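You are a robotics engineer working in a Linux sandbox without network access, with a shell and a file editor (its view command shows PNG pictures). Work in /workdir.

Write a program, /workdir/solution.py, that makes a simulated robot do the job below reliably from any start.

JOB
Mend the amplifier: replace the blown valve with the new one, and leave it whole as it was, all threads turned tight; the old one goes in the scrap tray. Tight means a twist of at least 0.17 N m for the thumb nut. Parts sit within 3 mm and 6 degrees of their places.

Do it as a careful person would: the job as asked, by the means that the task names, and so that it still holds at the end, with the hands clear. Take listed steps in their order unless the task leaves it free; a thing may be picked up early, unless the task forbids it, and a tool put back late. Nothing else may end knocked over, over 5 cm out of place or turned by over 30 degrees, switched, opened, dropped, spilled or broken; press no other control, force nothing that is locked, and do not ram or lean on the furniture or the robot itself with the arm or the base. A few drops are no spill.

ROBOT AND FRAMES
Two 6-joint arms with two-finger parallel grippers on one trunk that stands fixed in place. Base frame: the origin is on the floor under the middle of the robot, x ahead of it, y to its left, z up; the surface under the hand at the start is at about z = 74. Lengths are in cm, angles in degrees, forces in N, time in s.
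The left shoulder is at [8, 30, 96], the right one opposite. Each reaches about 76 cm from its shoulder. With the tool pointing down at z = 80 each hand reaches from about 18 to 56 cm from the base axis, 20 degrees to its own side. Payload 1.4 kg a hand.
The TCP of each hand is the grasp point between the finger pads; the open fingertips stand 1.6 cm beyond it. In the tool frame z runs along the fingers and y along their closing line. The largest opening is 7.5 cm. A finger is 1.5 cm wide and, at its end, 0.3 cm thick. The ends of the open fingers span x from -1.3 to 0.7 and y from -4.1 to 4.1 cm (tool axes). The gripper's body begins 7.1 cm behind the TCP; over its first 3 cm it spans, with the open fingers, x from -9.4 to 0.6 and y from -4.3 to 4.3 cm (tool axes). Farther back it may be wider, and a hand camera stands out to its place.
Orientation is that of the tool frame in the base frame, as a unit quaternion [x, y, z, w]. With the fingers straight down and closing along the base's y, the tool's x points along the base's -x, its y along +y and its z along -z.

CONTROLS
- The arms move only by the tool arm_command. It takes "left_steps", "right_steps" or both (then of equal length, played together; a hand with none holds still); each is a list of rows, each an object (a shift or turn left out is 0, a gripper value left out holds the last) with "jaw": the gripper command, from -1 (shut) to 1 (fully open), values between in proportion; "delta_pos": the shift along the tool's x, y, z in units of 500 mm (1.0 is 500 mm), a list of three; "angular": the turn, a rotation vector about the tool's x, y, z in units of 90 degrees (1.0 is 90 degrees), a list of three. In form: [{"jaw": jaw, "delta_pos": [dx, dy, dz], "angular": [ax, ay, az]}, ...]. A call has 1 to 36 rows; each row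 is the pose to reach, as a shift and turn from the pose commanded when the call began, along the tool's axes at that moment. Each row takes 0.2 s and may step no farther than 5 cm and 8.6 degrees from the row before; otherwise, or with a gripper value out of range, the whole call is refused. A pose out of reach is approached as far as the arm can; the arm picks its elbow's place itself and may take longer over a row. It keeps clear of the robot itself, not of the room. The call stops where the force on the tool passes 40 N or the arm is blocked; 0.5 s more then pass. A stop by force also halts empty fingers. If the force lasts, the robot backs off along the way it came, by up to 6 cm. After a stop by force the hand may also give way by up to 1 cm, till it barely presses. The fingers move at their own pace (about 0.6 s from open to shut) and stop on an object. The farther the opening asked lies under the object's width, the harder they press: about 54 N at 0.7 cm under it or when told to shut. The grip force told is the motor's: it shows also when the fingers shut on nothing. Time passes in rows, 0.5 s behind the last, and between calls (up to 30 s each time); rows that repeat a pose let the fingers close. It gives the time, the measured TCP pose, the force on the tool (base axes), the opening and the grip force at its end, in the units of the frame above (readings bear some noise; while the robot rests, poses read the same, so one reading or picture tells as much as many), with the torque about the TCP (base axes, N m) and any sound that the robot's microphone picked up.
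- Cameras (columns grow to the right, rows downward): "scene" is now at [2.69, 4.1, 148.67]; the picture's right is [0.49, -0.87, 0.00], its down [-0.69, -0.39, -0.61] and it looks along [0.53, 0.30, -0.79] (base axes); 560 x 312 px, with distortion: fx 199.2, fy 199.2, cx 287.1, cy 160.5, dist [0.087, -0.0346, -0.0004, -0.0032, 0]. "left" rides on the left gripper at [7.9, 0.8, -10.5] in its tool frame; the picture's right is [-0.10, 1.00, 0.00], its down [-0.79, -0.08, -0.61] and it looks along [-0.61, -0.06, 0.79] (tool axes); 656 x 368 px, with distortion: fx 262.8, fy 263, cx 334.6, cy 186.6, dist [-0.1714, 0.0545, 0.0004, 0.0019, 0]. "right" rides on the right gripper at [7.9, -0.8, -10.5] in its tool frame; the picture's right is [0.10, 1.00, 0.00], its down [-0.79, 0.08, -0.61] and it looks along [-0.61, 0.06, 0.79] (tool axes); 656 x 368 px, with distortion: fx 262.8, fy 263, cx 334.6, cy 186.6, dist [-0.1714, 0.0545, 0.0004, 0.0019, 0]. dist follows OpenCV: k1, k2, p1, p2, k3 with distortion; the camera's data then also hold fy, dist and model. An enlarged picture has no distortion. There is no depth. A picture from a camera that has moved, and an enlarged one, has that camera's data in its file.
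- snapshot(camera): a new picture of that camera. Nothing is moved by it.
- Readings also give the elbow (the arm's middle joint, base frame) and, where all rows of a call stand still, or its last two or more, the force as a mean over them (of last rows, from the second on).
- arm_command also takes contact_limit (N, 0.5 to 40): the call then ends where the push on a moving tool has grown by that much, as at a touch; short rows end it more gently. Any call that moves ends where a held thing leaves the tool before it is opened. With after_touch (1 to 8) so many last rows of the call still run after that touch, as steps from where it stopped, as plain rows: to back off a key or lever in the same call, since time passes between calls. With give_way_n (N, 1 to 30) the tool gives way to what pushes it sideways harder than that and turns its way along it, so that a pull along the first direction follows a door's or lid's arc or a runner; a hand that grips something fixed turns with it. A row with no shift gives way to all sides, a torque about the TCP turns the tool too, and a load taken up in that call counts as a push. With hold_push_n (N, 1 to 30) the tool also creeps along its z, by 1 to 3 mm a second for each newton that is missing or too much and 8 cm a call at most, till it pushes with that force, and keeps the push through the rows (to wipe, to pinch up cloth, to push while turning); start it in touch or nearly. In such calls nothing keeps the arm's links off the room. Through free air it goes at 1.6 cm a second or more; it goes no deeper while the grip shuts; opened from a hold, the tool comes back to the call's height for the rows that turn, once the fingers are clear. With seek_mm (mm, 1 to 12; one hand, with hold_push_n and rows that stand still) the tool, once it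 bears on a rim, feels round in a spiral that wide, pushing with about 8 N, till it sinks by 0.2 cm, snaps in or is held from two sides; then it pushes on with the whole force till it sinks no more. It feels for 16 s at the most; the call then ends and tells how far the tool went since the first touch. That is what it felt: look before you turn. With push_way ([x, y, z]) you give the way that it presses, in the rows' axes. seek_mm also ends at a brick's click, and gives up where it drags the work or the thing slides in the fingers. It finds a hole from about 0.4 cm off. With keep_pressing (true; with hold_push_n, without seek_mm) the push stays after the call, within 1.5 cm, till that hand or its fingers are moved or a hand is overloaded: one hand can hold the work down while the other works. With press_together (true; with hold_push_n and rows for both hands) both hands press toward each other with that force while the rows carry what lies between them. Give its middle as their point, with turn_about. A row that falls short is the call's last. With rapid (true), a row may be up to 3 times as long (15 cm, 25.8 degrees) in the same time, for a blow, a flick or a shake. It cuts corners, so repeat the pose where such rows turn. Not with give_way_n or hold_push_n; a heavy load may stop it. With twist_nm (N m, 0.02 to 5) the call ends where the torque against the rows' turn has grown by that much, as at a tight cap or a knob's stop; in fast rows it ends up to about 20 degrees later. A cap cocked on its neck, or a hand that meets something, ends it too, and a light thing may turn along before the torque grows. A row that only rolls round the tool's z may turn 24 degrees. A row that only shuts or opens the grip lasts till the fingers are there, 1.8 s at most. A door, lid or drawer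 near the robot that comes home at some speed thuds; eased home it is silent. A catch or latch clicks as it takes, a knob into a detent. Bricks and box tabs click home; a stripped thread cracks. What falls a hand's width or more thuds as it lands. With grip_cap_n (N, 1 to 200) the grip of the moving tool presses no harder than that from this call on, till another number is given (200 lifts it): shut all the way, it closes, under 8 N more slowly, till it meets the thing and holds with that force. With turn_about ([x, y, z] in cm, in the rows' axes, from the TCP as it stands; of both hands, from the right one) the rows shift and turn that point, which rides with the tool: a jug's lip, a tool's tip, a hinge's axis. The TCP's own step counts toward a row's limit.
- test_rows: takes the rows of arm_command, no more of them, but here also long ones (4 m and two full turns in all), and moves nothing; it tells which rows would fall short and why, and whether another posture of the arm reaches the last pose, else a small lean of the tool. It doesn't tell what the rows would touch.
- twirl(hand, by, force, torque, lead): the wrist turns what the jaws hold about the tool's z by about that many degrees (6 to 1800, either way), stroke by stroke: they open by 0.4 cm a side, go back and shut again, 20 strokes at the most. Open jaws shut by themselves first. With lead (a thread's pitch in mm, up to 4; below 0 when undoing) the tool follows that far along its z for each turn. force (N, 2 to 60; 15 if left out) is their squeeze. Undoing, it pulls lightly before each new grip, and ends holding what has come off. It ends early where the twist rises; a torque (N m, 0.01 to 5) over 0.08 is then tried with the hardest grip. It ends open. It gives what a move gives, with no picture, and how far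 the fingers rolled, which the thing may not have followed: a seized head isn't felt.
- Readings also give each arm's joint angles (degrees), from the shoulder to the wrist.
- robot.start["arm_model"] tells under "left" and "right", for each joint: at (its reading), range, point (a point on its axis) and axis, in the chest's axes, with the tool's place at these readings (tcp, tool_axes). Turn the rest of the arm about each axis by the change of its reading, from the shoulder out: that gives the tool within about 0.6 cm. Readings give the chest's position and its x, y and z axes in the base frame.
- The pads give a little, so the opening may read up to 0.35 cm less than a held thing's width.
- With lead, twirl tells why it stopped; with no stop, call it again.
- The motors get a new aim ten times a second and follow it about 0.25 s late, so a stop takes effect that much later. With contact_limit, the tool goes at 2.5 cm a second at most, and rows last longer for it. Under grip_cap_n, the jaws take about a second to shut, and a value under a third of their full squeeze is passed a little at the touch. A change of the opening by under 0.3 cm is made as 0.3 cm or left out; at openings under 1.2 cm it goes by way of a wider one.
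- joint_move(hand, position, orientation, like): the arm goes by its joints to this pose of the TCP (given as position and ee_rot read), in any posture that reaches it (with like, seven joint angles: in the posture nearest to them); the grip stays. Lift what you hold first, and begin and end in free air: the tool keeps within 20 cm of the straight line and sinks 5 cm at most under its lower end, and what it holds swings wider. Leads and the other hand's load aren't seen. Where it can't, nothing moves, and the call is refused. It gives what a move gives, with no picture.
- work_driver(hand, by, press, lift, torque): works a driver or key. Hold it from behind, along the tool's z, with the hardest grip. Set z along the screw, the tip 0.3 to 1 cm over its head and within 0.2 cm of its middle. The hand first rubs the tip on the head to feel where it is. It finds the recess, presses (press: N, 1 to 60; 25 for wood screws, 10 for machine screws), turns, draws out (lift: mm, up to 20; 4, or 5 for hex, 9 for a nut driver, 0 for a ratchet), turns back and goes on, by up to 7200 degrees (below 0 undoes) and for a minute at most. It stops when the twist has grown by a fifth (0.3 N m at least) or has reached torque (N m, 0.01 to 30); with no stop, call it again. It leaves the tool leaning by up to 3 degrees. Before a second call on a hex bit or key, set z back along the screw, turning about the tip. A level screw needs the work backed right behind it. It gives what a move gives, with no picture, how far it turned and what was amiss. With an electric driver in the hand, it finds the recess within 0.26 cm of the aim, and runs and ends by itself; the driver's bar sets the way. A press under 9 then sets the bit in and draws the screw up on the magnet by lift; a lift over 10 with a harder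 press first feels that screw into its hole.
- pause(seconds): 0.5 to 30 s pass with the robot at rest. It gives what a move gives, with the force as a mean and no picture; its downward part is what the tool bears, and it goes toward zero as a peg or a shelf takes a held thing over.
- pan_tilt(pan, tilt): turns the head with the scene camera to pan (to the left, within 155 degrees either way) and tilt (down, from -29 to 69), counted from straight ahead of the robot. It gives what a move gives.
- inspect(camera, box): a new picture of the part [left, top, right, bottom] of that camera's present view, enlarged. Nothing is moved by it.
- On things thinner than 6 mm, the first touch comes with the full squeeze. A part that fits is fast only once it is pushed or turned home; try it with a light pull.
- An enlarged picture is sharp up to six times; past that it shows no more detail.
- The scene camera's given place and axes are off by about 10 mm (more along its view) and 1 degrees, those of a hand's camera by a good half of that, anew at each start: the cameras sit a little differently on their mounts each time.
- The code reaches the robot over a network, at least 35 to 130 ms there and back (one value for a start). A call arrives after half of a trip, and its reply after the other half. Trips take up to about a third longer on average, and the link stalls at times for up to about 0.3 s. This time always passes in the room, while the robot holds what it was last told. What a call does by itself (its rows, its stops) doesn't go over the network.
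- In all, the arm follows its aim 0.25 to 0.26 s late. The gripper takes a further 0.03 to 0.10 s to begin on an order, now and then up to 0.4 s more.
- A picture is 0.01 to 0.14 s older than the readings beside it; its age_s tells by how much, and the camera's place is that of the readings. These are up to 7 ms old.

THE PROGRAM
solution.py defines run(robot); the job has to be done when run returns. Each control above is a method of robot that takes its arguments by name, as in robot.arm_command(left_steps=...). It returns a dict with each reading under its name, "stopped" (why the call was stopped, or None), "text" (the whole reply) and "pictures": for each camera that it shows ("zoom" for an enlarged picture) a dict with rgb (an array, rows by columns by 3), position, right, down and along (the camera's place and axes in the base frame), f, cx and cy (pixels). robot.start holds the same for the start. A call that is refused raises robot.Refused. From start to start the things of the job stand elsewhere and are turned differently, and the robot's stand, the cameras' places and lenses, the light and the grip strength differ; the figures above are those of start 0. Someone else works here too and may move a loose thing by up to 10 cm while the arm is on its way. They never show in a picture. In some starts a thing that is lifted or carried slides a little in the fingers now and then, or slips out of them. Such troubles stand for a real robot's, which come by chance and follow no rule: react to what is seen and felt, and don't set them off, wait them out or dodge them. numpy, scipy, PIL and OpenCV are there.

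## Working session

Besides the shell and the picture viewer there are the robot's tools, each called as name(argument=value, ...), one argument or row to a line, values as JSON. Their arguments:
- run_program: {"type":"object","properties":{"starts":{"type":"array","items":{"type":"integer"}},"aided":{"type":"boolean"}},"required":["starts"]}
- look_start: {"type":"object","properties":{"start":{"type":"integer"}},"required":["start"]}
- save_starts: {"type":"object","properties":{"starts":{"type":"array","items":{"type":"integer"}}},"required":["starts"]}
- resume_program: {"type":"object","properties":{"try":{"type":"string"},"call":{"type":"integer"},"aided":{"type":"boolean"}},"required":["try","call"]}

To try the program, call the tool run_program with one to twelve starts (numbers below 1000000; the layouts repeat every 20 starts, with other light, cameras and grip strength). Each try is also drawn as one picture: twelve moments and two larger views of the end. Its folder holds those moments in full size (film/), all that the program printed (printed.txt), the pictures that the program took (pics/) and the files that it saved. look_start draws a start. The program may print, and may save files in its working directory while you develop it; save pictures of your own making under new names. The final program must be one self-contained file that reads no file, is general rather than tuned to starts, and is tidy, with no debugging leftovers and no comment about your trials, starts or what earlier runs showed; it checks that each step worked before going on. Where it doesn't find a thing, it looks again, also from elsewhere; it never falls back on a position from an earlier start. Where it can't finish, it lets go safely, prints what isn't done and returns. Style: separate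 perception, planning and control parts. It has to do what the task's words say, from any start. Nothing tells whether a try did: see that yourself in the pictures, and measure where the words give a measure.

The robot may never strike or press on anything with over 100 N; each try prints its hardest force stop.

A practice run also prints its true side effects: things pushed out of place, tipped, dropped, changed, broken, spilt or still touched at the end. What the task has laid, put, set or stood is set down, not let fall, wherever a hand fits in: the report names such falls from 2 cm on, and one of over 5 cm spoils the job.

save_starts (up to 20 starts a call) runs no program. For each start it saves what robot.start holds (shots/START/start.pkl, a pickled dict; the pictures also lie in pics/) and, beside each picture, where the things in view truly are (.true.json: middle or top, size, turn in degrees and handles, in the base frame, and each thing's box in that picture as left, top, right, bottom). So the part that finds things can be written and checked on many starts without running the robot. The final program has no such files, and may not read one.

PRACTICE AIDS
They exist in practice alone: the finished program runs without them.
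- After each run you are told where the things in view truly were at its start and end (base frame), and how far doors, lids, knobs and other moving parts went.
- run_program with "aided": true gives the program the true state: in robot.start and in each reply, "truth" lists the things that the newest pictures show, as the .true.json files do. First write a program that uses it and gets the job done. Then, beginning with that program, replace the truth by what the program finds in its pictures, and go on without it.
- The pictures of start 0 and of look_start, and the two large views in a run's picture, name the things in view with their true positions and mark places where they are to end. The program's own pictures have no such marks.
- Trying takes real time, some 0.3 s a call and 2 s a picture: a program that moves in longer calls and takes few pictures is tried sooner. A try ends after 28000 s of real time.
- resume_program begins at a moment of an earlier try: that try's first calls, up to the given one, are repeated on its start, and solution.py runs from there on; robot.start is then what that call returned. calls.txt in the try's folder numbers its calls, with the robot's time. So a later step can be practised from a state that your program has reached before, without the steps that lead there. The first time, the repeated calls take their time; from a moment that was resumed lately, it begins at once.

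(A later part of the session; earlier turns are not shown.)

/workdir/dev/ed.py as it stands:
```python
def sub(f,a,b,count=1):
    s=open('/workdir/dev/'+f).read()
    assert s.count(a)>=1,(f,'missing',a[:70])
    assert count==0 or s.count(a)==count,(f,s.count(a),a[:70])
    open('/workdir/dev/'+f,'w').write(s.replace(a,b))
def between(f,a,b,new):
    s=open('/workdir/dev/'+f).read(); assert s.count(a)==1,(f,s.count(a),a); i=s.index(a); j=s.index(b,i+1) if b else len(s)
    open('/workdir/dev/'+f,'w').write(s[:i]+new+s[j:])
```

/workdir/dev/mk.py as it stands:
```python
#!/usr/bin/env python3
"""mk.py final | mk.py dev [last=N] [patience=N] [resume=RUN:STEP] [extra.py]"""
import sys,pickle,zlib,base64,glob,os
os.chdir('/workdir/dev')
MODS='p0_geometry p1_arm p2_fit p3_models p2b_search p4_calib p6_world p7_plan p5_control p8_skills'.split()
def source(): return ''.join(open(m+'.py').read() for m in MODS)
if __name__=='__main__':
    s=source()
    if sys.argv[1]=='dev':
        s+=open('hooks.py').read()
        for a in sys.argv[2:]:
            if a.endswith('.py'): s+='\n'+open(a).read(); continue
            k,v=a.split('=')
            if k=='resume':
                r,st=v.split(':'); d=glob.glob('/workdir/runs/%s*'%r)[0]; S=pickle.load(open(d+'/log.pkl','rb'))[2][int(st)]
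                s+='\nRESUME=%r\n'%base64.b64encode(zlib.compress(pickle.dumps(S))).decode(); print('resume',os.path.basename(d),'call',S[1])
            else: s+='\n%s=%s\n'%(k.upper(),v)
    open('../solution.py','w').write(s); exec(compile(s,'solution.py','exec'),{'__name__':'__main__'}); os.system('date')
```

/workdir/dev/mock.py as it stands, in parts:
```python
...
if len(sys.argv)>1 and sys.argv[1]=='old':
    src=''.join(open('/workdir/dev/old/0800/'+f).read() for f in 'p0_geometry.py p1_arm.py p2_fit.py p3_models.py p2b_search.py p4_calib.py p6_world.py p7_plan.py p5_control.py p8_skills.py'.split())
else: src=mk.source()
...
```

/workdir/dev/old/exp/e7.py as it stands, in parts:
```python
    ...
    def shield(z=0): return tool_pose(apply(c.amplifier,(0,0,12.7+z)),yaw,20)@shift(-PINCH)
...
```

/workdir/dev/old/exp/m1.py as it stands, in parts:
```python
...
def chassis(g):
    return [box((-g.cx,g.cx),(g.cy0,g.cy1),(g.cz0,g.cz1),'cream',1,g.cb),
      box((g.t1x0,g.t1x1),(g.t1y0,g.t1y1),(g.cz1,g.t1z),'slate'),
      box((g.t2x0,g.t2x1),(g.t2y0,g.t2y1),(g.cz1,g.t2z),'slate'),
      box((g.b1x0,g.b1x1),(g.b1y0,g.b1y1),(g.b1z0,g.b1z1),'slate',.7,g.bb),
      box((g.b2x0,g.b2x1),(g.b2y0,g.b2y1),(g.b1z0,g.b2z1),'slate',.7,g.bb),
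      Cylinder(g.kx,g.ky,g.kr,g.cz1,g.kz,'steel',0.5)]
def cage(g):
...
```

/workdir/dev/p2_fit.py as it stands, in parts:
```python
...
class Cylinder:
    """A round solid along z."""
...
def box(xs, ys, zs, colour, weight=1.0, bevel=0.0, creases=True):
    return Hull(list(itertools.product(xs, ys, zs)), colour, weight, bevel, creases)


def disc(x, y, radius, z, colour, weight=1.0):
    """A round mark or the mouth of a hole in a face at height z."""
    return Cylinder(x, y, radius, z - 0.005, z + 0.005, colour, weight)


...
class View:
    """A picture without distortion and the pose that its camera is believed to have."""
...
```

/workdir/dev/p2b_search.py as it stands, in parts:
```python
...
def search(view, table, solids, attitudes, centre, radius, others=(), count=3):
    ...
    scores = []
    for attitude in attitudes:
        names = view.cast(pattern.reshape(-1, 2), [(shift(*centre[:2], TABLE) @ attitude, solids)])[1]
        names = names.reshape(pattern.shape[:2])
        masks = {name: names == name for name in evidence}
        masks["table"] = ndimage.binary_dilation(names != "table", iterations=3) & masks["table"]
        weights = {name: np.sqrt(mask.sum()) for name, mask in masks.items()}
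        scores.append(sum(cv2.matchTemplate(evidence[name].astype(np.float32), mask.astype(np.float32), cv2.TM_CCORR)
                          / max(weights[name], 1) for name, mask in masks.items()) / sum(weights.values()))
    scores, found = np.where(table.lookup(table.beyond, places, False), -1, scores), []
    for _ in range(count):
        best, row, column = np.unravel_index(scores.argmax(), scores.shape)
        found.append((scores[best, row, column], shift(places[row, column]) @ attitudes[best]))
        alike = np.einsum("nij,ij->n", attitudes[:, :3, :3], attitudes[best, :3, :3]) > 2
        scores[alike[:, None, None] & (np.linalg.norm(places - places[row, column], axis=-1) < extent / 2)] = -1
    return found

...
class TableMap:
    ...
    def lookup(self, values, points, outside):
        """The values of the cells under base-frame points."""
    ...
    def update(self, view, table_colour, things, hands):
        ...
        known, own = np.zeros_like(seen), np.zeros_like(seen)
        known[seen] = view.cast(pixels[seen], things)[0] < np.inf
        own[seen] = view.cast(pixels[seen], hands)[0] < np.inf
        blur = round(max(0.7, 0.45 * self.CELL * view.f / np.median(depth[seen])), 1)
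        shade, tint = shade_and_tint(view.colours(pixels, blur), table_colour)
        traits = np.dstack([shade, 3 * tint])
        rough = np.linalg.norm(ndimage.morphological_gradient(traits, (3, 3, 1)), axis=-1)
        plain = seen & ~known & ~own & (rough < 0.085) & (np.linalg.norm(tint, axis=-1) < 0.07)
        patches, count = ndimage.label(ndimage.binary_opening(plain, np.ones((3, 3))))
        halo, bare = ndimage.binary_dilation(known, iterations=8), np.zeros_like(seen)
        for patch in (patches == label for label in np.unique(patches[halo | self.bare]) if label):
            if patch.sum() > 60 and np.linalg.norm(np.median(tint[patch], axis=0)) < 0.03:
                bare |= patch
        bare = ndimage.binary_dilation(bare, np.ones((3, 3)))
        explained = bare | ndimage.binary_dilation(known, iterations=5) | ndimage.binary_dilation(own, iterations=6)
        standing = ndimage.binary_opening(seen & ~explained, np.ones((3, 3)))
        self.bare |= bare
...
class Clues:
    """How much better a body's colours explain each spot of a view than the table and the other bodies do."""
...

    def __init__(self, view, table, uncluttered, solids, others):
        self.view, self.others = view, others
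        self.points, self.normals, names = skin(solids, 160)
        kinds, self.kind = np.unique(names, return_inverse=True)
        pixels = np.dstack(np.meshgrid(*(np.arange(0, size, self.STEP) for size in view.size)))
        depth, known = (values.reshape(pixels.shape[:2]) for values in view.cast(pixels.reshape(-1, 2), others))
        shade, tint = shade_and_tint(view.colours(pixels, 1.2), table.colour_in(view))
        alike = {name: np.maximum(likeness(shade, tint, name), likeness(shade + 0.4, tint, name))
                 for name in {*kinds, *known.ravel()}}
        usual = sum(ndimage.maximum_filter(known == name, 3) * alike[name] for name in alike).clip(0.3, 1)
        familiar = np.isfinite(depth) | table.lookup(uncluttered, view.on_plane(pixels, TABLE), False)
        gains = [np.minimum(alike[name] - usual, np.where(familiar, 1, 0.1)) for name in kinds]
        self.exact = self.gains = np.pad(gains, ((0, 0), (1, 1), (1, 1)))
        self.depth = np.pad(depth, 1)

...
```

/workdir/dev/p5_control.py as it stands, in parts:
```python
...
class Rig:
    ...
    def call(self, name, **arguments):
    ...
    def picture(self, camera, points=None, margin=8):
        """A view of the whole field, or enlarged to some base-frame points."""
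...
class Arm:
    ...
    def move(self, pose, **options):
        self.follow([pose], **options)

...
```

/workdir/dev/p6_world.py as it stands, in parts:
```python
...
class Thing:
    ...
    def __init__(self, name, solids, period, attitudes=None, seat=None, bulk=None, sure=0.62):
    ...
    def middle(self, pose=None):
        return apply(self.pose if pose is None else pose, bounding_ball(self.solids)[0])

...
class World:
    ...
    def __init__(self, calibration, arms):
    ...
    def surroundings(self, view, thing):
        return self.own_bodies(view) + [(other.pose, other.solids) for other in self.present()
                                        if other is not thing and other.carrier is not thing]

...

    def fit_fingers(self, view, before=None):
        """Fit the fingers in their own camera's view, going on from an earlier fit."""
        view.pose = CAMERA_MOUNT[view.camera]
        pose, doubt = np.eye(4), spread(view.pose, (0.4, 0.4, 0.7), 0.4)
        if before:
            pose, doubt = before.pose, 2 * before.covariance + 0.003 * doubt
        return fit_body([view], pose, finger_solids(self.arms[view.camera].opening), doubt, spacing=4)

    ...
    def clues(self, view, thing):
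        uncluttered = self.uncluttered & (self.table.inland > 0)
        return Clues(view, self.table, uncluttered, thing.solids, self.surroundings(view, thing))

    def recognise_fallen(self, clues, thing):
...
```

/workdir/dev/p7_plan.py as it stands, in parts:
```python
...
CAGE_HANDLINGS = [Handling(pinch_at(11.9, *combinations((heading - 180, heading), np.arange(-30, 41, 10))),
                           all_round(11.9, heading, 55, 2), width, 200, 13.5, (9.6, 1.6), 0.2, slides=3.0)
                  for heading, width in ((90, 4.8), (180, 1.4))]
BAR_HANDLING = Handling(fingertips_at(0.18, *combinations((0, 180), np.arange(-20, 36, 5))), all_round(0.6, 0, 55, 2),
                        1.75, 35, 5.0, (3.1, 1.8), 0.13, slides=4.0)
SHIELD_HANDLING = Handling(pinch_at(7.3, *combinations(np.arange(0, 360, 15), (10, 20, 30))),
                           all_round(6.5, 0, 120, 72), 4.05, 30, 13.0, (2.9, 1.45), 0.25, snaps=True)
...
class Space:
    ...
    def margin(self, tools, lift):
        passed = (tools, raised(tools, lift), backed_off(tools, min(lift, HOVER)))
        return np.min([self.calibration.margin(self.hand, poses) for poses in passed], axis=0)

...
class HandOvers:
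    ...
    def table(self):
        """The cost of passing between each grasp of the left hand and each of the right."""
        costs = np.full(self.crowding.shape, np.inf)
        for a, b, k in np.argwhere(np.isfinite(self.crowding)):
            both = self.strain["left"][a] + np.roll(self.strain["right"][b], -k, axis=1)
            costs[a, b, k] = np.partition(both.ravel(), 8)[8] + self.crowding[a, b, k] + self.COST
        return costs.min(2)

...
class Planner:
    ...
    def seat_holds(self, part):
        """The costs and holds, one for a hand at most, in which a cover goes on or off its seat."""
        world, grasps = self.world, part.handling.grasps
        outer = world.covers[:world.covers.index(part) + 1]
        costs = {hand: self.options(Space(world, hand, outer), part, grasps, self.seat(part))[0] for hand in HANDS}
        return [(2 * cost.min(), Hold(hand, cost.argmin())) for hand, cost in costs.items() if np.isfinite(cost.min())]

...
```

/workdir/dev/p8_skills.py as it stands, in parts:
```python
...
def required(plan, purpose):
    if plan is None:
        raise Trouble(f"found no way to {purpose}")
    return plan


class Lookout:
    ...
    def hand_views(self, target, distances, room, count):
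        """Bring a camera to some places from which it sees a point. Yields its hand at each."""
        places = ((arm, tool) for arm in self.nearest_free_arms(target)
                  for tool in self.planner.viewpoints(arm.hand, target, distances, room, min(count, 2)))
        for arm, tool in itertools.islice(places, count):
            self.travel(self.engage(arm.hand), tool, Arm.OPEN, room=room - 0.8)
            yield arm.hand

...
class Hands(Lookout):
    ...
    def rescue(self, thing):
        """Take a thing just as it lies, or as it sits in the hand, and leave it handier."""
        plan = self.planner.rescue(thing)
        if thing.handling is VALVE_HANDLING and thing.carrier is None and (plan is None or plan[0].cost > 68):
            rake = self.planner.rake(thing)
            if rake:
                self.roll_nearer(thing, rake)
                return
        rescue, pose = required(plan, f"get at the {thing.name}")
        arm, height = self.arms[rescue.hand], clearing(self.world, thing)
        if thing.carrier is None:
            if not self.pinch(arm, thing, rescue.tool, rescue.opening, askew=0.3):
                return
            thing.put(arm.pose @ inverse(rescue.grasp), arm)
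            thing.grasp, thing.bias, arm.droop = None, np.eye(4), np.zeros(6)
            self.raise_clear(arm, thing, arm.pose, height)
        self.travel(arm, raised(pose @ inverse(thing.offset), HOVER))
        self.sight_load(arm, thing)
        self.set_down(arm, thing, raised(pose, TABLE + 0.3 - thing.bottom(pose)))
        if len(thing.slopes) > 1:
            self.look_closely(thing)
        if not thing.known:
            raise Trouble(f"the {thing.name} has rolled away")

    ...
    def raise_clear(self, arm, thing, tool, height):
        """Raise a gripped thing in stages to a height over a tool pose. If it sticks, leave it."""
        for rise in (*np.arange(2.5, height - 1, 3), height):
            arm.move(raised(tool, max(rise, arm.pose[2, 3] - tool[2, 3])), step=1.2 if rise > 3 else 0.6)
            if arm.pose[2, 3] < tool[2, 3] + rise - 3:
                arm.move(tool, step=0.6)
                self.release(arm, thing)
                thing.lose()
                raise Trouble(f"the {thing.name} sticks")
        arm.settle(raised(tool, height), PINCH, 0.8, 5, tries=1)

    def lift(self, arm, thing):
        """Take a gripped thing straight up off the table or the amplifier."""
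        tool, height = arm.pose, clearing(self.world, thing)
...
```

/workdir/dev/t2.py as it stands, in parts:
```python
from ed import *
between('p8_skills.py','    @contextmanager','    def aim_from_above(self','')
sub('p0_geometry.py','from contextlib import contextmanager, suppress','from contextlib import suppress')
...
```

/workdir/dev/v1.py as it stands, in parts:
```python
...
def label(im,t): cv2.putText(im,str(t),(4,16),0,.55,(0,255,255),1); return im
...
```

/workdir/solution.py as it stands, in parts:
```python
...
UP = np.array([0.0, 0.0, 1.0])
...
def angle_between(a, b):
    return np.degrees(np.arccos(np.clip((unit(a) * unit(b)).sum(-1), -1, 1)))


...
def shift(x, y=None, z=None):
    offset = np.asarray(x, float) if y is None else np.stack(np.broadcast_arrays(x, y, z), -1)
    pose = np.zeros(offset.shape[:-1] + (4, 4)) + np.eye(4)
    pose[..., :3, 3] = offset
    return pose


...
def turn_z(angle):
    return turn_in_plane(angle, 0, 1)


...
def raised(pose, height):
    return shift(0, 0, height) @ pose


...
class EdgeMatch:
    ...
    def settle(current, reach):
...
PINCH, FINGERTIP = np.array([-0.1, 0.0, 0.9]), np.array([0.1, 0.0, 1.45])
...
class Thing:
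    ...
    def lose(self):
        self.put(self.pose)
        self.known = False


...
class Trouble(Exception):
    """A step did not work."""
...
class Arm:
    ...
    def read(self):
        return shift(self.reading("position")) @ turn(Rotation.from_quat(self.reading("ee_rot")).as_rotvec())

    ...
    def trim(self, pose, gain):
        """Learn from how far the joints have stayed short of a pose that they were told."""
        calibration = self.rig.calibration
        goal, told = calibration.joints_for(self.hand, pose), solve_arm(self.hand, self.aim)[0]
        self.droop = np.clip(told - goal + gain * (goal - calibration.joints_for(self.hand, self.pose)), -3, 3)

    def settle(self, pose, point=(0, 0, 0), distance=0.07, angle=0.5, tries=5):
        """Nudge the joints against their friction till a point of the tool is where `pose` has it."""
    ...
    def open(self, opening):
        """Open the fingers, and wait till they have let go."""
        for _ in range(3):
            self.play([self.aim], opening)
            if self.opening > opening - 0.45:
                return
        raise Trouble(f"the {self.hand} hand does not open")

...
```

```bash
cd /workdir/dev; python3 - <<'E'
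from ed import *
sub('p2b_search.py',"/ sum(weights.values()))","/ max(sum(weights.values()), 1))")
f='p8_skills.py'
sub(f,'''                raise Trouble(f"the {thing.name} sticks")
        arm.settle(raised(tool, height), PINCH, 0.8, 5, tries=1)
''','''                raise Trouble(f"the {thing.name} sticks")
            if thing is self.world.cage and rise < 7:
                arm.trim(raised(tool, rise), 0.6)
        arm.settle(raised(tool, height), PINCH, 0.8, 5, tries=1)
''')
sub(f,'''        rescue, pose = required(plan, f"get at the {thing.name}")
''','''        if plan is None and thing.carrier is None:
            thing.lose()
        rescue, pose = required(plan, f"get at the {thing.name}")
''')
E
./mk.py final; awk 'length>120 {print FILENAME":"FNR": "$0}' p[0-8]*_*.py; python3 - <<'E'
import ast,re,collections
s=open('/workdir/solution.py').read(); t=ast.parse(s)
names=collections.Counter(re.findall(r'[A-Za-z_][A-Za-z_0-9]*',s))
for n in ast.walk(t):
    if isinstance(n,(ast.FunctionDef,ast.ClassDef)) and names[n.name]<2: print('unused',n.name)
    if isinstance(n,ast.Name) and isinstance(n.ctx,ast.Store) and names[n.id]<2: print('unused var',n.id)
    if isinstance(n,ast.Attribute) and isinstance(n.ctx,ast.Store) and names[n.attr]<2: print('unused attr',n.attr)
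    if isinstance(n,ast.alias) and names[n.asname or n.name]<2: print('unused import',n.name)
    if isinstance(n,ast.FunctionDef):
        loads={x.id for x in ast.walk(n) if isinstance(x,ast.Name) and isinstance(x.ctx,ast.Load)}
        for x in ast.walk(n):
            if isinstance(x,ast.Name) and isinstance(x.ctx,ast.Store) and x.id not in loads and x.id!='_': print('local',n.name,x.id)
        for a in n.args.args:
            if a.arg not in loads and a.arg not in('self','_'): print('arg',n.name,a.arg)
print(len(s.split('\n')))
E
```

```text
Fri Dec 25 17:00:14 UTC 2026
p2_fit.py:313:         expected = np.maximum(np.einsum("nkc,nc->nk", slope, self.contrast), 1.3 * np.einsum("nkc,nc->nk", slope, self.hue))
p3_models.py:53: NUT = [Cylinder(0, 0, NUT_RADIUS, COLLAR + 0.01, NUT_HEIGHT - 0.01, "knurl", 0.3), Cylinder(0, 0, 0.68, 0, COLLAR, "knurl", 0.3),
p3_models.py:73:     box((-6.5, 6.5), (side * 4.6, side * 5), (0, 3), "blue"), box((side * 6.1, side * 6.5), (-4.6, 4.6), (0, 3), "blue"))]
p3_models.py:74: STAND = [box((-5.2, 5.2), (-2.5, 2.5), (0, 1.8), "wood", 1, 0.15)] + [disc(x, 0, 1.05, 1.8, "groove") for x in (-2.7, 2.7)]
p5_control.py:59:         picture = self.call("inspect", camera=camera, box=[int(v) for v in np.rint(np.r_[low, high])])["pictures"]["zoom"]
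p6_world.py:98:         return [self.attitudes[np.abs(angle_between(self.attitudes[:, :3, 2], UP) - slope) < 1] for slope in self.slopes]
p6_world.py:281:         return [point for point in points if self.table.lookup(self.uncluttered & (self.table.inland > 0), point, False)]
p7_plan.py:378:                  + ((np.linalg.norm(away, axis=1) - 43) / 7) ** 2 + 0.15 * np.linalg.norm(points - thing.middle(), axis=1))
p7_plan.py:401:         world.cage.handling, world.bar.handling, world.shield.handling = CAGE_HANDLINGS[0], BAR_HANDLING, SHIELD_HANDLING
p7_plan.py:647:             costs.append(min((cost for cost, _ in self.seat_holds(cage)), default=np.inf) - 7 * (cage.handling is before))
p8_skills.py:194:         clues += [self.world.clues(self.rig.picture(hand), thing) for hand in self.hand_views(target, (33, 39, 45), 6, 2)]
p8_skills.py:587:         return self.chassis.pose @ self.nut.seat @ shift(0, 0, self.height) @ turn_z(self.spin if spin is None else spin)
p8_skills.py:684:             arm.move(raised(arm.pose, rises[self.calibration.margin(arm.hand, raised(arm.pose, rises)) > 0].max(initial=0)))
local update count
3308
```

```bash
cd /workdir/dev; sed -n 1,272p p7_plan.py
```

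```text
# =============================================================================
# Planning: grasps
# =============================================================================

def pinch_at(height, heading, tilt):
    """Tool poses that pinch a thing's z axis at a height."""
    return tool_pose(np.multiply.outer(height, UP), heading, tilt) @ shift(-PINCH)


def fingertips_at(height, heading, tilt):
    """Tool poses that pinch a thing's z axis with the fingertips reaching down to a height."""
    tools = pinch_at(0.0, heading, tilt)
    tips = apply(tools, [(0.72, 0, 1.37), (-0.48, 0, 1.55)])
    return raised(tools, height - tips[..., 2].min(-1))


def backed_off(tool, distance):
    """The tool drawn back as steeply as it can be without its fingers sweeping sideways."""
    closing = tool[..., :3, 1]
    return shift(distance * unit(UP - closing[..., 2:] * closing)) @ tool


def valve_grasps():
    rings = ((5.5, np.arange(15, 106, 15)), (4.1, np.arange(45, 106, 15)), (2.1, np.arange(30, 166, 15)))
    return np.concatenate([pinch_at(height, 0, np.r_[tilts, -tilts]) for height, tilts in rings])


def all_round(heights, headings, steepest, spins):
    """Pinches of a thing's z axis at every tilt, deep and shallow, in rows of those alike but for a spin."""
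    grasps = pinch_at(*combinations(heights, headings, np.arange(-steepest, steepest + 1, 5)))
    return turn_z(np.arange(0, 360, 360 / spins)) @ np.concatenate([grasps, grasps @ shift(0, 0, -0.3)])[:, None]


@dataclass
class Handling:
    """How a part is gripped and put on the amplifier."""

    grasps: np.ndarray  # tool poses in the part's frame
    rescues: np.ndarray  # many more of them, for a part that lies badly
    width: float        # between the fingers
    force: float        # of the grip
    lift: float         # rise that frees it from the amplifier
    catches: tuple      # heights over its seat at which it may catch on the way down
    capture: float      # how far off it may be and still go on
    spins: bool = False  # its turn about its own axis does not matter
    snaps: bool = False  # it needs a firm push
    slides: float = 0.0  # below this height it may be slid about to find its way

    @property
    def opening(self):
        return self.width + 1.35


NUT_HANDLING = Handling(fingertips_at(0.35, 0, np.arange(10, 36, 5)), all_round(0.8, 0, 180, 72),
                        2.4, 30, 4.0, (1.3,), 0.12, spins=True)
CAGE_HANDLINGS = [Handling(pinch_at(11.9, *combinations((heading - 180, heading), np.arange(-30, 41, 10))),
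                           all_round(11.9, heading, 55, 2), width, 200, 13.5, (9.6, 1.6), 0.2, slides=3.0)
                  for heading, width in ((90, 4.8), (180, 1.4))]
BAR_HANDLING = Handling(fingertips_at(0.18, *combinations((0, 180), np.arange(-20, 36, 5))), all_round(0.6, 0, 55, 2),
                        1.75, 35, 5.0, (3.1, 1.8), 0.13, slides=4.0)
SHIELD_HANDLING = Handling(pinch_at(7.3, *combinations(np.arange(0, 360, 15), (10, 20, 30))),
                           all_round(6.5, 0, 120, 72), 4.05, 30, 13.0, (2.9, 1.45), 0.25, snaps=True)
VALVE_HANDLING = Handling(valve_grasps(), all_round((2.1, 4.1, 5.8), 0, 150, 72),
                          3.0, 25, 7.5, (1.35,), 0.14, spins=True, snaps=True)
HOVER = 4.5


@dataclass
class Place:
    """The poses that a thing may have somewhere, and the rise that takes it clear of there."""

    poses: np.ndarray
    lift: float = HOVER
    costs: np.ndarray = 0.0
    steepest: float = 180.0
    holds: list = None  # those that will do there, unless all will


@dataclass
class Hold:
    """A hand with one of a thing's grasps."""

    hand: str
    grasp: int


@dataclass
class Transfer:
    """The holds that take a thing from one pose to another, and what that costs."""

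    holds: list
    start: np.ndarray
    end: np.ndarray
    cost: float


def other_hand(hand):
    return HANDS[1 - HANDS.index(hand)]


def all_holds(thing):
    return [Hold(hand, grasp) for hand in HANDS for grasp in range(len(thing.handling.grasps))]


def strain(margin):
    """The cost of working near the joints' limits."""
    return np.where(margin > 3, 0.012 * np.maximum(25 - margin, 0) ** 2, np.inf)


def crowding(room):
    """The cost of working near other things."""
    return np.where(room > 0.2, 8 * np.maximum(1.2 - room, 0) ** 2, np.inf)


def brink(table, points):
    """The cost of leaving a thing near the table's edge."""
    return 0.08 * np.maximum(12 - table.lookup(table.inland, points, 0), 0) ** 2


def clearing(world, thing):
    """The rise that takes a thing clear of the amplifier."""
    if world.fitted(thing):
        return thing.handling.lift
    rises = np.arange(HOVER, 15, 0.5)
    centres = apply(inverse(world.chassis.pose) @ raised(thing.pose, rises), thing.balls[:, :3])
    room = np.min([solid.distance(centres) for solid in world.shape(world.chassis)], axis=0) - thing.balls[:, 3]
    return rises[np.argmax(room.min(1) > 0.3)]


def hand_balls(opening):
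    return np.vstack([finger_balls(opening), LINK_BALLS[6]])


def keep_off(radii):
    """How far the centres of balls keep from things. Fingertips may come nearer than the rest."""
    return radii - 0.35 * (radii < 0.45)


def sunk(tools, rows):
    """How much too near the table balls come that ride with the tool."""
    return TABLE + 0.2 - (tools[..., 2, :3] @ rows[:, :3].T + tools[..., 2, 3:] - keep_off(rows[:, 3])).min(-1)


# =============================================================================
# Planning: room and routes
# =============================================================================

class Space:
    """What one arm has to keep clear of."""

    def __init__(self, world, hand, without=(), extra=()):
        self.hand, self.table, self.calibration, self.snags = hand, world.table, world.calibration, world.snags
        self.bodies = [(np.eye(4), TRUNK), *extra] + [
            (thing.pose, thing.bulk) for thing in world.present()
            if thing not in without and thing.carrier is not world.arms[hand]]

    def distance(self, points):
        """How far points are from things other than the table."""
        flat = points.reshape(-1, 3)
        distance = self.table.distance(flat) + 0.3
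        for pose, solids in self.bodies:
            local, corners = apply(inverse(pose), flat), corners_of(solids)
            near = np.flatnonzero(((local > corners.min(0) - 11) & (local < corners.max(0) + 11)).all(1))
            for solid in solids if len(near) else ():
                distance[near] = np.minimum(distance[near], solid.distance(local[near]))
        return distance.reshape(points.shape[:-1])

    def room_at(self, joints, opening, load=np.zeros((0, 4))):
        """The arm's least clearance in each posture."""
        centres, radii = arm_balls(self.hand, joints, opening, load)
        distance = np.minimum(self.distance(centres), centres[..., 2] - TABLE)
        return (distance - keep_off(radii)).min(-1)

    def room(self, tools, opening, load=np.zeros((0, 4))):
        return self.room_at(solve_arm(self.hand, tools)[0], opening, load)

    def room_to_work(self, tools, opening, lift):
        """The least room on the way to each tool pose and away from it."""
        passed = [backed_off(tools, back) for back in (0, 1.5, HOVER)] + [raised(tools, lift)]
        return np.min([self.room(poses, opening) for poses in passed], axis=0)

    def margin(self, tools, lift):
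        passed = (tools, raised(tools, lift), backed_off(tools, min(lift, HOVER)))
        return np.min([self.calibration.margin(self.hand, poses) for poses in passed], axis=0)

    def wariness(self, tools):
        """The cost of trying again where a grasp has gone wrong."""
        return sum(12.0 * ((np.linalg.norm((tools - snag)[..., :3, 3], axis=-1) < 2.5)
                           & ((tools * snag)[..., :3, :3].sum((-2, -1)) > 2.8)) for snag in self.snags)

    def vias(self, ends):
        """Poses to go by: above and behind both ends, and high in front of the shoulder."""
        base = arm_base(self.hand)
        outward = (ends[:, :3, 3] - base) * [1, 1, 0]
        near = [shift(rise * UP - pull * unit(outward)) @ ends
                for pull, rise in zip(*combinations((0, 7, 15), (0, 5, 11, 19))) if pull or rise]
        bearings, reach, rise, tilt = combinations(np.linspace(*bearing(outward), 3), (30, 42), (8, 18), (25, 60))
        high = shift(base) @ turn_z(bearings) @ tool_pose(np.column_stack([reach, 0 * reach, rise]), 0, tilt)
        vias = np.concatenate([*near, ends @ shift(0, 0, -7), high])
        return vias[self.calibration.margin(self.hand, vias) > 2]

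    def route(self, start, goal, opening, load, wanted):
        """Tool poses from start to goal, closer together where there is less room, or None."""
        ends = np.array([start, goal])
        joints = solve_arm(self.hand, np.concatenate([ends, self.vias(ends)]))[0]
        weighted = joints * (0.7, 0.7, 0.6, 0.4, 0.3, 0.2)
        end_room, legs = self.room_at(joints[:2], opening, load), {}

        def leg(a, b):
            count = int(np.linalg.norm(weighted[a] - weighted[b])) + 2
            postures = np.linspace(joints[a], joints[b], count)
            tools, room = arm_frames(self.hand, postures)[-1], self.room_at(postures, opening, load)
            needed = (end_room - 0.25 + 0.12 * cdist(tools[:, :3, 3], ends[:, :3, 3])).min(1)
            return (tools, room) if (room >= np.minimum(wanted, needed)).all() else None

        lengths = cdist(weighted, weighted) + 4
        for _ in range(400):
            previous = dijkstra(lengths, indices=0, return_predecessors=True)[1]
            if previous[1] < 0:
                break
            nodes = [1]
            while nodes[0]:
                nodes.insert(0, previous[nodes[0]])
            for pair in zip(nodes, nodes[1:]):
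                legs[pair] = legs.get(pair) or leg(*pair)
                if legs[pair] is None:
                    lengths[pair] = lengths[pair[::-1]] = np.inf
                    break
            else:
                return [tool for pair in zip(nodes, nodes[1:]) for tool in paced(*legs[pair])]
        return None


def paced(tools, room):
    """Every so many of a path's poses, so that each makes one row."""
    chosen, last = [], tools[0]
    for tool, following, space in zip(tools[1:], tools[2:], room[1:]):
        distance, angle = gap(last, following)
        if distance > np.clip(space, 1.5, 4.6) or angle > 7.8:
            chosen.append(tool)
            last = tool
    return chosen + [tools[-1]]


# =============================================================================
# Planning: passing a valve from hand to hand
# =============================================================================

class HandOvers:
    """Which grasps of a valve can follow each other, and where."""

    SPINS, BACK, COST = np.arange(0, 360, 30), 6.0, 14.0

    def __init__(self, calibration, handling):
        self.calibration, self.handling = calibration, handling
        x, y, z, heading, slope = combinations((33, 41), (-12, 0, 12), (100, 109), self.SPINS, np.arange(15, 180, 30))
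        middles = shift(x, y, z) @ turn_z(heading) @ turn_y(slope) @ shift(0, 0, -4)
        self.poses = middles[:, None] @ turn_z(self.SPINS)
        grasps = handling.grasps
        self.strain = {hand: np.array([self.strain_of(hand, self.poses @ grasp) for grasp in grasps]) for hand in HANDS}
        self.crowding = np.full((len(grasps), len(grasps), len(self.SPINS)), np.inf)
        heights = apply(grasps, PINCH)[:, 2]
        for a, b in np.argwhere(heights[:, None] > heights + 1.9):
            self.crowding[a, b] = crowding(self.room_between(grasps[a], turn_z(self.SPINS) @ grasps[b]) - 0.25)
            self.crowding[b, a] = np.roll(self.crowding[a, b, ::-1], 1)

    def strain_of(self, hand, tools):
        margins = [self.calibration.margin(hand, tools @ shift(0, 0, -back)) for back in (0, self.BACK)]
        return strain(np.minimum(*margins) - 3)
```

```bash
cd /workdir/dev; sed -n 395,551p p7_plan.py; sed -n 596,720p p7_plan.py
```

```text
class Planner:
    def __init__(self, world):
        self.world, self.calibration = world, world.calibration
        self.spots = {}
        for nut in world.nuts:
            nut.handling = NUT_HANDLING
        world.cage.handling, world.bar.handling, world.shield.handling = CAGE_HANDLINGS[0], BAR_HANDLING, SHIELD_HANDLING
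        world.old_valve.handling = world.new_valve.handling = VALVE_HANDLING

    @cached_property
    def hand_overs(self):
        return HandOvers(self.calibration, VALVE_HANDLING)

    @cached_property
    def passing(self):
        """Cheapest costs and predecessors between all holds of a valve, the left hand's first."""
        table = self.hand_overs.table()
        none = np.full(table.shape, np.inf)
        return dijkstra(np.block([[none, table], [table.T, none]]), return_predecessors=True)

    @staticmethod
    def rest_pose(hand):
        return shift(arm_base(hand)) @ turn_z(55 * SIDE[hand]) @ tool_pose((30, 0, 6), 0, 20)

    def space_and_load(self, arm):
        """What an arm has to keep clear of right now, and balls for what it carries."""
        space = Space(self.world, arm.hand, extra=[self.world.arm_body(self.world.arms[other_hand(arm.hand)])])
        thing = self.world.load(arm)
        if thing is None:
            return space, np.zeros((0, 4))
        return space, np.column_stack([apply(thing.offset, thing.balls[:, :3]), thing.balls[:, 3]])

    def route(self, arm, goal, opening, wanted):
        if self.calibration.margin(arm.hand, goal) < 0.5:
            return None
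        space, load = self.space_and_load(arm)
        routes = (space.route(arm.pose, goal, opening, load, wanted / part) for part in (1, 2, 6))
        return next(filter(None, routes), None)

    def way_out(self, arm):
        """The nearest pose with some room, straight above or behind the hand."""
        space, load = self.space_and_load(arm)
        rises = np.arange(0, 15.0, 2)
        tools = np.concatenate([raised(arm.pose, rises), arm.pose @ shift(0, 0, -rises[:5])])
        room = space.room(tools, arm.opening, load)
        worth = np.minimum(room, 2.5) - 0.04 * np.r_[rises, 2 * rises[:5]]
        return tools[np.argmax(np.where(self.calibration.margin(arm.hand, tools) > 0.5, worth, -np.inf))]

    def opening(self, hand, thing, tool):
        """How far to open a hand for a grasp: wider than needed where there is room."""
        space, needed = Space(self.world, hand, [thing]), thing.handling.opening
        tools = np.array([backed_off(tool, back) for back in (0, 1.5, 3)])
        return next((needed + more for more in (1.0, 0.5) if space.room(tools, needed + more).min() > 0.8), needed)

    def pressing(self, part):
        """The hold, and the part's pose for it, that suit a firm push best."""
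        place, grasps = self.whereabouts(part), part.handling.grasps
        place.lift = HOVER + 1
        costs, poses = np.hstack([self.options(Space(self.world, hand, [part]), part, grasps, place) for hand in HANDS])
        best = costs.argmin()
        if not np.isfinite(costs[best]):
            return None
        return Hold(HANDS[best // len(grasps)], best % len(grasps)), place.poses[int(poses[best])]

    def viewpoints(self, hand, target, distances, room, count):
        """Tool poses, as unlike each other as may be, whose camera looks down at a point."""
        heading, tilt, distance = combinations(np.arange(0, 360, 15), np.arange(-24, 46, 7), distances)
        attitudes = tool_pose((0, 0, 0), heading, tilt)
        cameras = attitudes @ CAMERA_MOUNT[hand]
        tools = shift(target - cameras[:, :3, 3] - distance[:, None] * cameras[:, :3, 2]) @ attitudes
        costs = strain(self.calibration.margin(hand, tools) - 4) + 0.25 * distance + 6 * cameras[:, 2, 2]
        usable = np.isfinite(costs)
        usable[usable] = Space(self.world, hand).room(tools[usable], 7.5) > room
        tools, costs, chosen = tools[usable], costs[usable], []
        joints, novelty = solve_arm(hand, tools)[0], np.full(len(tools), 90.0)
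        for _ in range(min(count, len(tools))):
            chosen.append(np.argmin(costs - 0.08 * novelty))
            novelty = np.minimum(novelty, np.linalg.norm(joints - joints[chosen[-1]], axis=1))
        return tools[chosen]

    def seat(self, part, steepest=41.0):
        handling = part.handling
        spins = turn_z(np.arange(0, 360, 10) if handling.spins else np.zeros(1))
        return Place(self.world.chassis.pose @ part.seat @ spins, handling.lift, steepest=steepest)

    def socket(self):
        """The new valve's seat, for any hand that can put it in."""
        return self.seat(self.world.new_valve, 76.0)

    def stud(self, nut):
        """A nut's seat, for the holds in which it can be turned there."""
        return replace(self.seat(nut), holds=[hold for hold in all_holds(nut) if self.strokes(nut, hold)])

    def whereabouts(self, thing):
        """The `Hold` that a thing is in, or the place from which it can be taken."""
        if thing.carrier in self.world.arms.values():
            return Hold(thing.carrier.hand, thing.grasp)
        costs = 0.0 if thing.handling.spins else 60.0 * (np.arange(len(thing.spins)) > 0)
        steepest = 41.0 if self.world.fitted(thing) else 180.0
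        return Place(thing.pose @ thing.spins, clearing(self.world, thing), costs, steepest)

    def in_tray(self):
        """A valve on the tray's floor, lying or with one end raised a little."""
        x, heading, slope, spin = combinations((-1.5, 0, 1.5), np.arange(0, 360, 20), (62, 76, 90, 104),
                                               np.arange(0, 360, 20))
        poses = shift(x, 0, 0) @ turn_z(heading) @ turn_y(slope) @ shift(0, 0, -4) @ turn_z(spin)
        corners = apply(poses, corners_of(self.world.old_valve.solids))
        room = ((6.1, 4.6) - np.abs(corners[..., :2])).min((1, 2))
        poses = self.world.tray.pose @ raised(poses, TRAY_FLOOR - corners[..., 2].min(1))
        costs = crowding(room - 0.5) + np.abs(slope - 90) / 6
        return Place(poses[np.isfinite(costs)], costs=costs[np.isfinite(costs)])

    def options(self, space, thing, grasps, place):
        """For each grasp, the cost and the index of the pose that suits it best at a place."""
        tools, opening = place.poses @ grasps[:, None], thing.handling.opening
        tilt, slant = angle_between(tools[..., :3, 2], -UP), np.abs(tools[..., 2, 1])
        costs = place.costs + 12 * slant ** 2 + np.abs(tilt - 12) / (8 if place.steepest < 180 else 30)
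        possible = (tilt < place.steepest) & (sunk(tools, LINK_BALLS[6]) < 0)
        costs[possible] += strain(space.margin(tools[possible], place.lift)) + space.wariness(tools[possible])
        costs[~possible] = np.inf
        totals, random = np.full(costs.shape, np.inf), np.random.default_rng(0)
        for scatter in (1, 4, 16, 64):
            order = np.argsort(costs + random.exponential(scatter, costs.shape), axis=1)
            batch = (order.argsort(axis=1) < max(40, 400 // len(grasps))) & np.isfinite(costs)
            if batch.any():
                totals[batch] = costs[batch] + crowding(space.room_to_work(tools[batch], opening, place.lift))
                costs[batch] = np.inf
            if np.isfinite(totals).any():
                break
        return totals.min(1), totals.argmin(1)

    def transfer(self, thing, goal, without=(), liked=None):
        """The best way to take a thing from where it is to a place, or None."""
        source = self.whereabouts(thing)
        grasps, held = thing.handling.grasps.copy(), isinstance(source, Hold)
        holds, spaces = all_holds(thing), [Space(self.world, hand, (thing, *without)) for hand in HANDS]
        if held:
            grasps[source.grasp] = inverse(thing.offset)
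            first = np.where([hold == source for hold in holds], 0, np.inf)
        else:
            first, starts = np.hstack([self.options(space, thing, grasps, source) for space in spaces])
            first -= [6 * (hold == liked) for hold in holds]
        last, ends = np.hstack([self.options(space, thing, grasps, goal) for space in spaces])
        last[[goal.holds is not None and hold not in goal.holds for hold in holds]] = np.inf
        between, previous = np.where(np.eye(len(holds)), 0, np.inf), None
        if thing.handling is VALVE_HANDLING and (first + last).min() > first.min() + last.min() + HandOvers.COST:
            between, previous = self.passing
        totals = first[:, None] + between + last
        a, b = np.unravel_index(totals.argmin(), totals.shape)
        if not np.isfinite(totals[a, b]):
            return None
        chain = [b]
        while chain[0] != a:
            chain.insert(0, previous[a, chain[0]])
        start = thing.pose if held else source.poses[int(starts[a])]
        return Transfer([holds[i] for i in chain], start, goal.poses[int(ends[b])], totals[a, b])

    def strokes(self, nut, hold=None):
        """The hold and the widest sweep of turns (low, high) in which a nut can be worked, or None."""
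        seat, spins, best, lowest = self.world.chassis.pose @ nut.seat, np.arange(0, 720, 5), None, np.inf
        for option in [hold] if hold else all_holds(nut):
            space, grasp = Space(self.world, option.hand, [nut]), nut.handling.grasps[option.grasp]
            tools = seat @ turn_z(spins[:72]) @ grasp
            margin = space.margin(tools, 2.6)
            usable = margin > np.clip(margin.max() / 3, 3.5, 11)
            usable[usable] = space.room(tools[usable], nut.handling.opening) > 0.2
            runs, count = ndimage.label(np.tile(usable, 2))
            for sweep in (spins[runs == label] for label in range(1, count + 1)):
                tool = seat @ turn_z(sweep.mean()) @ grasp
                cost = 2 * angle_between(tool[:3, 2], -UP) + 4 * strain(space.margin(tool, HOVER))
                cost -= min(np.ptp(sweep), 220)
                if np.ptp(sweep) >= 50 and cost < lowest:
                    best, lowest = (option, sweep[0], sweep[-1]), cost
        return best

    def fetching_arm(self):
        """Balls where an arm will be when it picks up the new valve."""
        world, valve = self.world, self.world.new_valve
        if not valve.known or valve.carrier is not None:
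            return None
        parts = [*world.covers, world.old_valve]
        plan = self.transfer(valve, self.socket(), parts)
        ways = [(plan.holds[0].hand, plan.start @ VALVE_HANDLING.grasps[plan.holds[0].grasp])] if plan else [
            (rescue.hand, rescue.tool) for rescue in Rescuer(world, valve, parts).rescues()]
        return next((Balls(*arm_balls(hand, solve_arm(hand, tool)[0], 7.5)) for hand, tool in ways), None)

    def seat_holds(self, part):
        """The costs and holds, one for a hand at most, in which a cover goes on or off its seat."""
        world, grasps = self.world, part.handling.grasps
        outer = world.covers[:world.covers.index(part) + 1]
        costs = {hand: self.options(Space(world, hand, outer), part, grasps, self.seat(part))[0] for hand in HANDS}
        return [(2 * cost.min(), Hold(hand, cost.argmin())) for hand, cost in costs.items() if np.isfinite(cost.min())]

    def holds_for(self, part):
        """The costs and holds in which a cover may be brought to the table."""
        if not self.world.fitted(part):
            return [] if part.carrier is None or part.grasp is None else [(0, Hold(part.carrier.hand, part.grasp))]
        if part in self.world.nuts:
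            strokes = self.strokes(part)
            return [(0, strokes[0])] if strokes else []
        return self.seat_holds(part)

    def choose_cage_handling(self):
        """Take the cage by the ends of its handle if that is easy, or else by its sides."""
        cage, before, costs = self.world.cage, self.world.cage.handling, []
        if cage.carrier in self.world.arms.values():
            return
        for cage.handling in CAGE_HANDLINGS:
            costs.append(min((cost for cost, _ in self.seat_holds(cage)), default=np.inf) - 7 * (cage.handling is before))
        cage.handling = CAGE_HANDLINGS[np.argmin(costs)]
        if cage.handling is not before:
            cage.bias = np.eye(4)

    def spot_for(self, part, hold, poses, taken, fetching_arm):
        """The cost and the best of some poses on the table for a cover in a hold."""
        table, seat = self.world.table, (self.world.chassis.pose @ part.seat)[:3, 3]
        space, grasp = Space(self.world, hold.hand, [part], taken), part.handling.grasps[hold.grasp]
        footprint = part.balls[part.balls[:, 2] == part.balls[0, 2]]
        room = table.lookup(table.free(), apply(poses, footprint[:, :3]), 0).min(1) - footprint[0, 3]
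        poses, room = poses[room > 0.6], room[room > 0.6]
        costs = strain(space.margin(poses @ grasp, HOVER) - 3)
        poses, room, costs = (values[np.isfinite(costs)] for values in (poses, room, costs))
        centres = apply(poses, footprint[:, :3])
        room = np.minimum(room, space.distance(centres).min(1) - footprint[0, 3])
        costs += 0.6 * np.maximum(4.5 - room, 0) ** 2 + 0.15 * np.linalg.norm(poses[:, :3, 3] - seat, axis=1)
        costs += np.abs(solve_arm(hold.hand, poses @ grasp)[0][:, 5]) / 90
        costs += brink(table, poses[:, :3, 3]) if len(part.slopes) > 1 else 0.7 * brink(table, centres).max(1)
        if fetching_arm:
            tops = (centres + UP * np.ptp(part.balls[:, 2])).reshape(-1, 3)
            costs += 5 * np.clip(7 - fetching_arm.distance(tops).reshape(centres.shape[:2]).min(1), 0, 5)
        place = Place(poses[room > 0.6], costs=costs[room > 0.6])
        if not len(place.poses):
            return np.inf, None
        (cost,), (index,) = self.options(space, part, grasp[None], place)
        return cost, place.poses[index]

    def allot_spots(self):
        """Choose a spot on the bare table for each cover that is not lying there yet."""
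        world, table = self.world, self.world.table
        points = table.points[::2, ::2][(table.free() > 2)[::2, ::2]]
        points = points[np.linalg.norm(points - world.chassis.pose[:3, 3], axis=1) < 42]
        lattice = (shift(points)[:, None] @ turn_z(np.arange(0, 360, 15))).reshape(-1, 4, 4)
        fetching_arm, self.spots = self.fetching_arm(), {}
        holds = {part: self.holds_for(part) for part in world.covers}
        for order in ((world.cage, *world.nuts, world.shield, world.bar),
                      (world.cage, world.bar, world.shield, *world.nuts),
                      (world.bar, world.cage, world.shield, *world.nuts)):
            spots = {}
            for part in order:
                taken, lowest = [(pose, other.bulk) for other, pose in spots.items()], np.inf
                for hold_cost, hold in holds[part]:
                    cost, pose = self.spot_for(part, hold, lattice, taken, fetching_arm)
                    if hold_cost + cost < lowest:
                        lowest, spots[part] = hold_cost + cost, pose
            self.spots = max(self.spots, spots, key=len)
            if all(part in spots for part in order if holds[part]):
                return

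    def spot(self, part):
        spins = turn_z(np.arange(0, 360, 15) if part.handling.spins else np.zeros(1))
        return Place(raised(self.spots[part], 0.4) @ spins) if part in self.spots else None


class HoleSearch:
    """Where a hole may be, given the tries that have missed it. A part skids a little as it lands."""

    def __init__(self, centre, capture):
        offsets = np.column_stack(combinations(*[np.linspace(-4.5, 4.5, 25) * capture] * 2))
        square = (offsets ** 2).sum(1) / capture ** 2
        self.points, self.capture, self.skid = centre + offsets, capture, np.zeros(2)
        self.belief = np.exp(-square / 2.5) + 0.05 * np.exp(-square / 12)

    def reached_from(self, starts, skid):
        distances = np.min([cdist(starts + part * skid, self.points) for part in np.linspace(0, 1, 7)], axis=0)
        return np.exp(-(distances / self.capture) ** 4)

    def best(self):
        return self.points[np.argmax(self.reached_from(self.points, 0.7 * self.skid) @ self.belief)]

    def missed(self, start, end):
        self.belief *= 1 - 0.65 * self.reached_from(start[None], end - start)[0]
        self.skid = (self.skid + end - start) / 2
```

```bash
cd /workdir/dev; python3 - <<'E'
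from ed import *
sub('p2_fit.py','''        expected = np.maximum(np.einsum("nkc,nc->nk", slope, self.contrast), 1.3 * np.einsum("nkc,nc->nk", slope, self.hue))
''','''        expected = np.max([np.einsum("nkc,nc->nk", slope, way) for way in (self.contrast, 1.3 * self.hue)], axis=0)
''')
f='p3_models.py'
sub(f,'''NUT_HEIGHT - 0.01, "knurl", 0.3), Cylinder(0, 0, 0.68''','''NUT_HEIGHT - 0.01, "knurl", 0.3),
       Cylinder(0, 0, 0.68''')
sub(f,'''(0, 3), "blue"), box((side * 6.1''','''(0, 3), "blue"),
    box((side * 6.1''')
sub(f,'''"wood", 1, 0.15)] + [disc(x, 0, 1.05, 1.8, "groove") for x in (-2.7, 2.7)]''','''"wood", 1, 0.15)] + [
    disc(x, 0, 1.05, 1.8, "groove") for x in (-2.7, 2.7)]''')
sub('p5_control.py','''        picture = self.call("inspect", camera=camera, box=[int(v) for v in np.rint(np.r_[low, high])])["pictures"]["zoom"]
        view = View(picture)
''','''        reply = self.call("inspect", camera=camera, box=[int(v) for v in np.rint(np.r_[low, high])])
        view = View(reply["pictures"]["zoom"])
''')
f='p6_world.py'
sub(f,'''        return [self.attitudes[np.abs(angle_between(self.attitudes[:, :3, 2], UP) - slope) < 1] for slope in self.slopes]
''','''        slopes = angle_between(self.attitudes[:, :3, 2], UP)
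        return [self.attitudes[np.abs(slopes - slope) < 1] for slope in self.slopes]
''')
sub(f,'''        return [point for point in points if self.table.lookup(self.uncluttered & (self.table.inland > 0), point, False)]
''','''        return [point for point in points if self.table.lookup(self.work_area(), point, False)]
''')
sub(f,'''        uncluttered = self.uncluttered & (self.table.inland > 0)
        return Clues(view, self.table, uncluttered, thing.solids, self.surroundings(view, thing))
''','''        return Clues(view, self.table, self.work_area(), thing.solids, self.surroundings(view, thing))
''')
sub(f,'''    def fit_fingers(self, view, before=None):''','''    def work_area(self):
        """The cells of the table that have been seen without foreign things on them."""
        return self.uncluttered & (self.table.inland > 0)

    def fit_fingers(self, view, before=None):''')
f='p2b_search.py'
sub(f,"def __init__(self, view, table, uncluttered, solids, others):","def __init__(self, view, table, work_area, solids, others):")
sub(f,"table.lookup(uncluttered, view","table.lookup(work_area, view")
sub(f,"patches, count = ndimage.label(ndimage.binary_opening(plain, np.ones((3, 3))))","patches = ndimage.label(ndimage.binary_opening(plain, np.ones((3, 3))))[0]")
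f='p7_plan.py'
sub(f,'''                 + ((np.linalg.norm(away, axis=1) - 43) / 7) ** 2 + 0.15 * np.linalg.norm(points - thing.middle(), axis=1))
''','''                 + ((np.linalg.norm(away, axis=1) - 43) / 7) ** 2
                 + 0.15 * np.linalg.norm(points - thing.middle(), axis=1))
''')
sub(f,'''        world.cage.handling, world.bar.handling, world.shield.handling = CAGE_HANDLINGS[0], BAR_HANDLING, SHIELD_HANDLING
''','''        world.cage.handling = CAGE_HANDLINGS[0]
        world.bar.handling, world.shield.handling = BAR_HANDLING, SHIELD_HANDLING
''')
sub(f,'''            costs.append(min((cost for cost, _ in self.seat_holds(cage)), default=np.inf) - 7 * (cage.handling is before))
''','''            lowest = min((cost for cost, _ in self.seat_holds(cage)), default=np.inf)
            costs.append(lowest - 7 * (cage.handling is before))
''')
f='p8_skills.py'
sub(f,'''        clues += [self.world.clues(self.rig.picture(hand), thing) for hand in self.hand_views(target, (33, 39, 45), 6, 2)]
''','''        for hand in self.hand_views(target, (33, 39, 45), 6, 2):
            clues.append(self.world.clues(self.rig.picture(hand), thing))
''')
sub(f,'''        return self.chassis.pose @ self.nut.seat @ shift(0, 0, self.height) @ turn_z(self.spin if spin is None else spin)
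''','''        return self.chassis.pose @ raised(self.nut.seat, self.height) @ turn_z(self.spin if spin is None else spin)
''')
sub(f,'''            arm.move(raised(arm.pose, rises[self.calibration.margin(arm.hand, raised(arm.pose, rises)) > 0].max(initial=0)))
''','''            in_reach = self.calibration.margin(arm.hand, raised(arm.pose, rises)) > 0
            arm.move(raised(arm.pose, rises[in_reach].max(initial=0)))
''')
E
awk 'length>120 {print FILENAME":"FNR": "$0}' p[0-8]*_*.py; mkdir -p old/1705; cp p*.py hooks.py old/1705/; ./mk.py dev patience=8; python3 -m py_compile ../solution.py && echo ok
```

```text
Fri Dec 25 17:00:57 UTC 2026
ok
```

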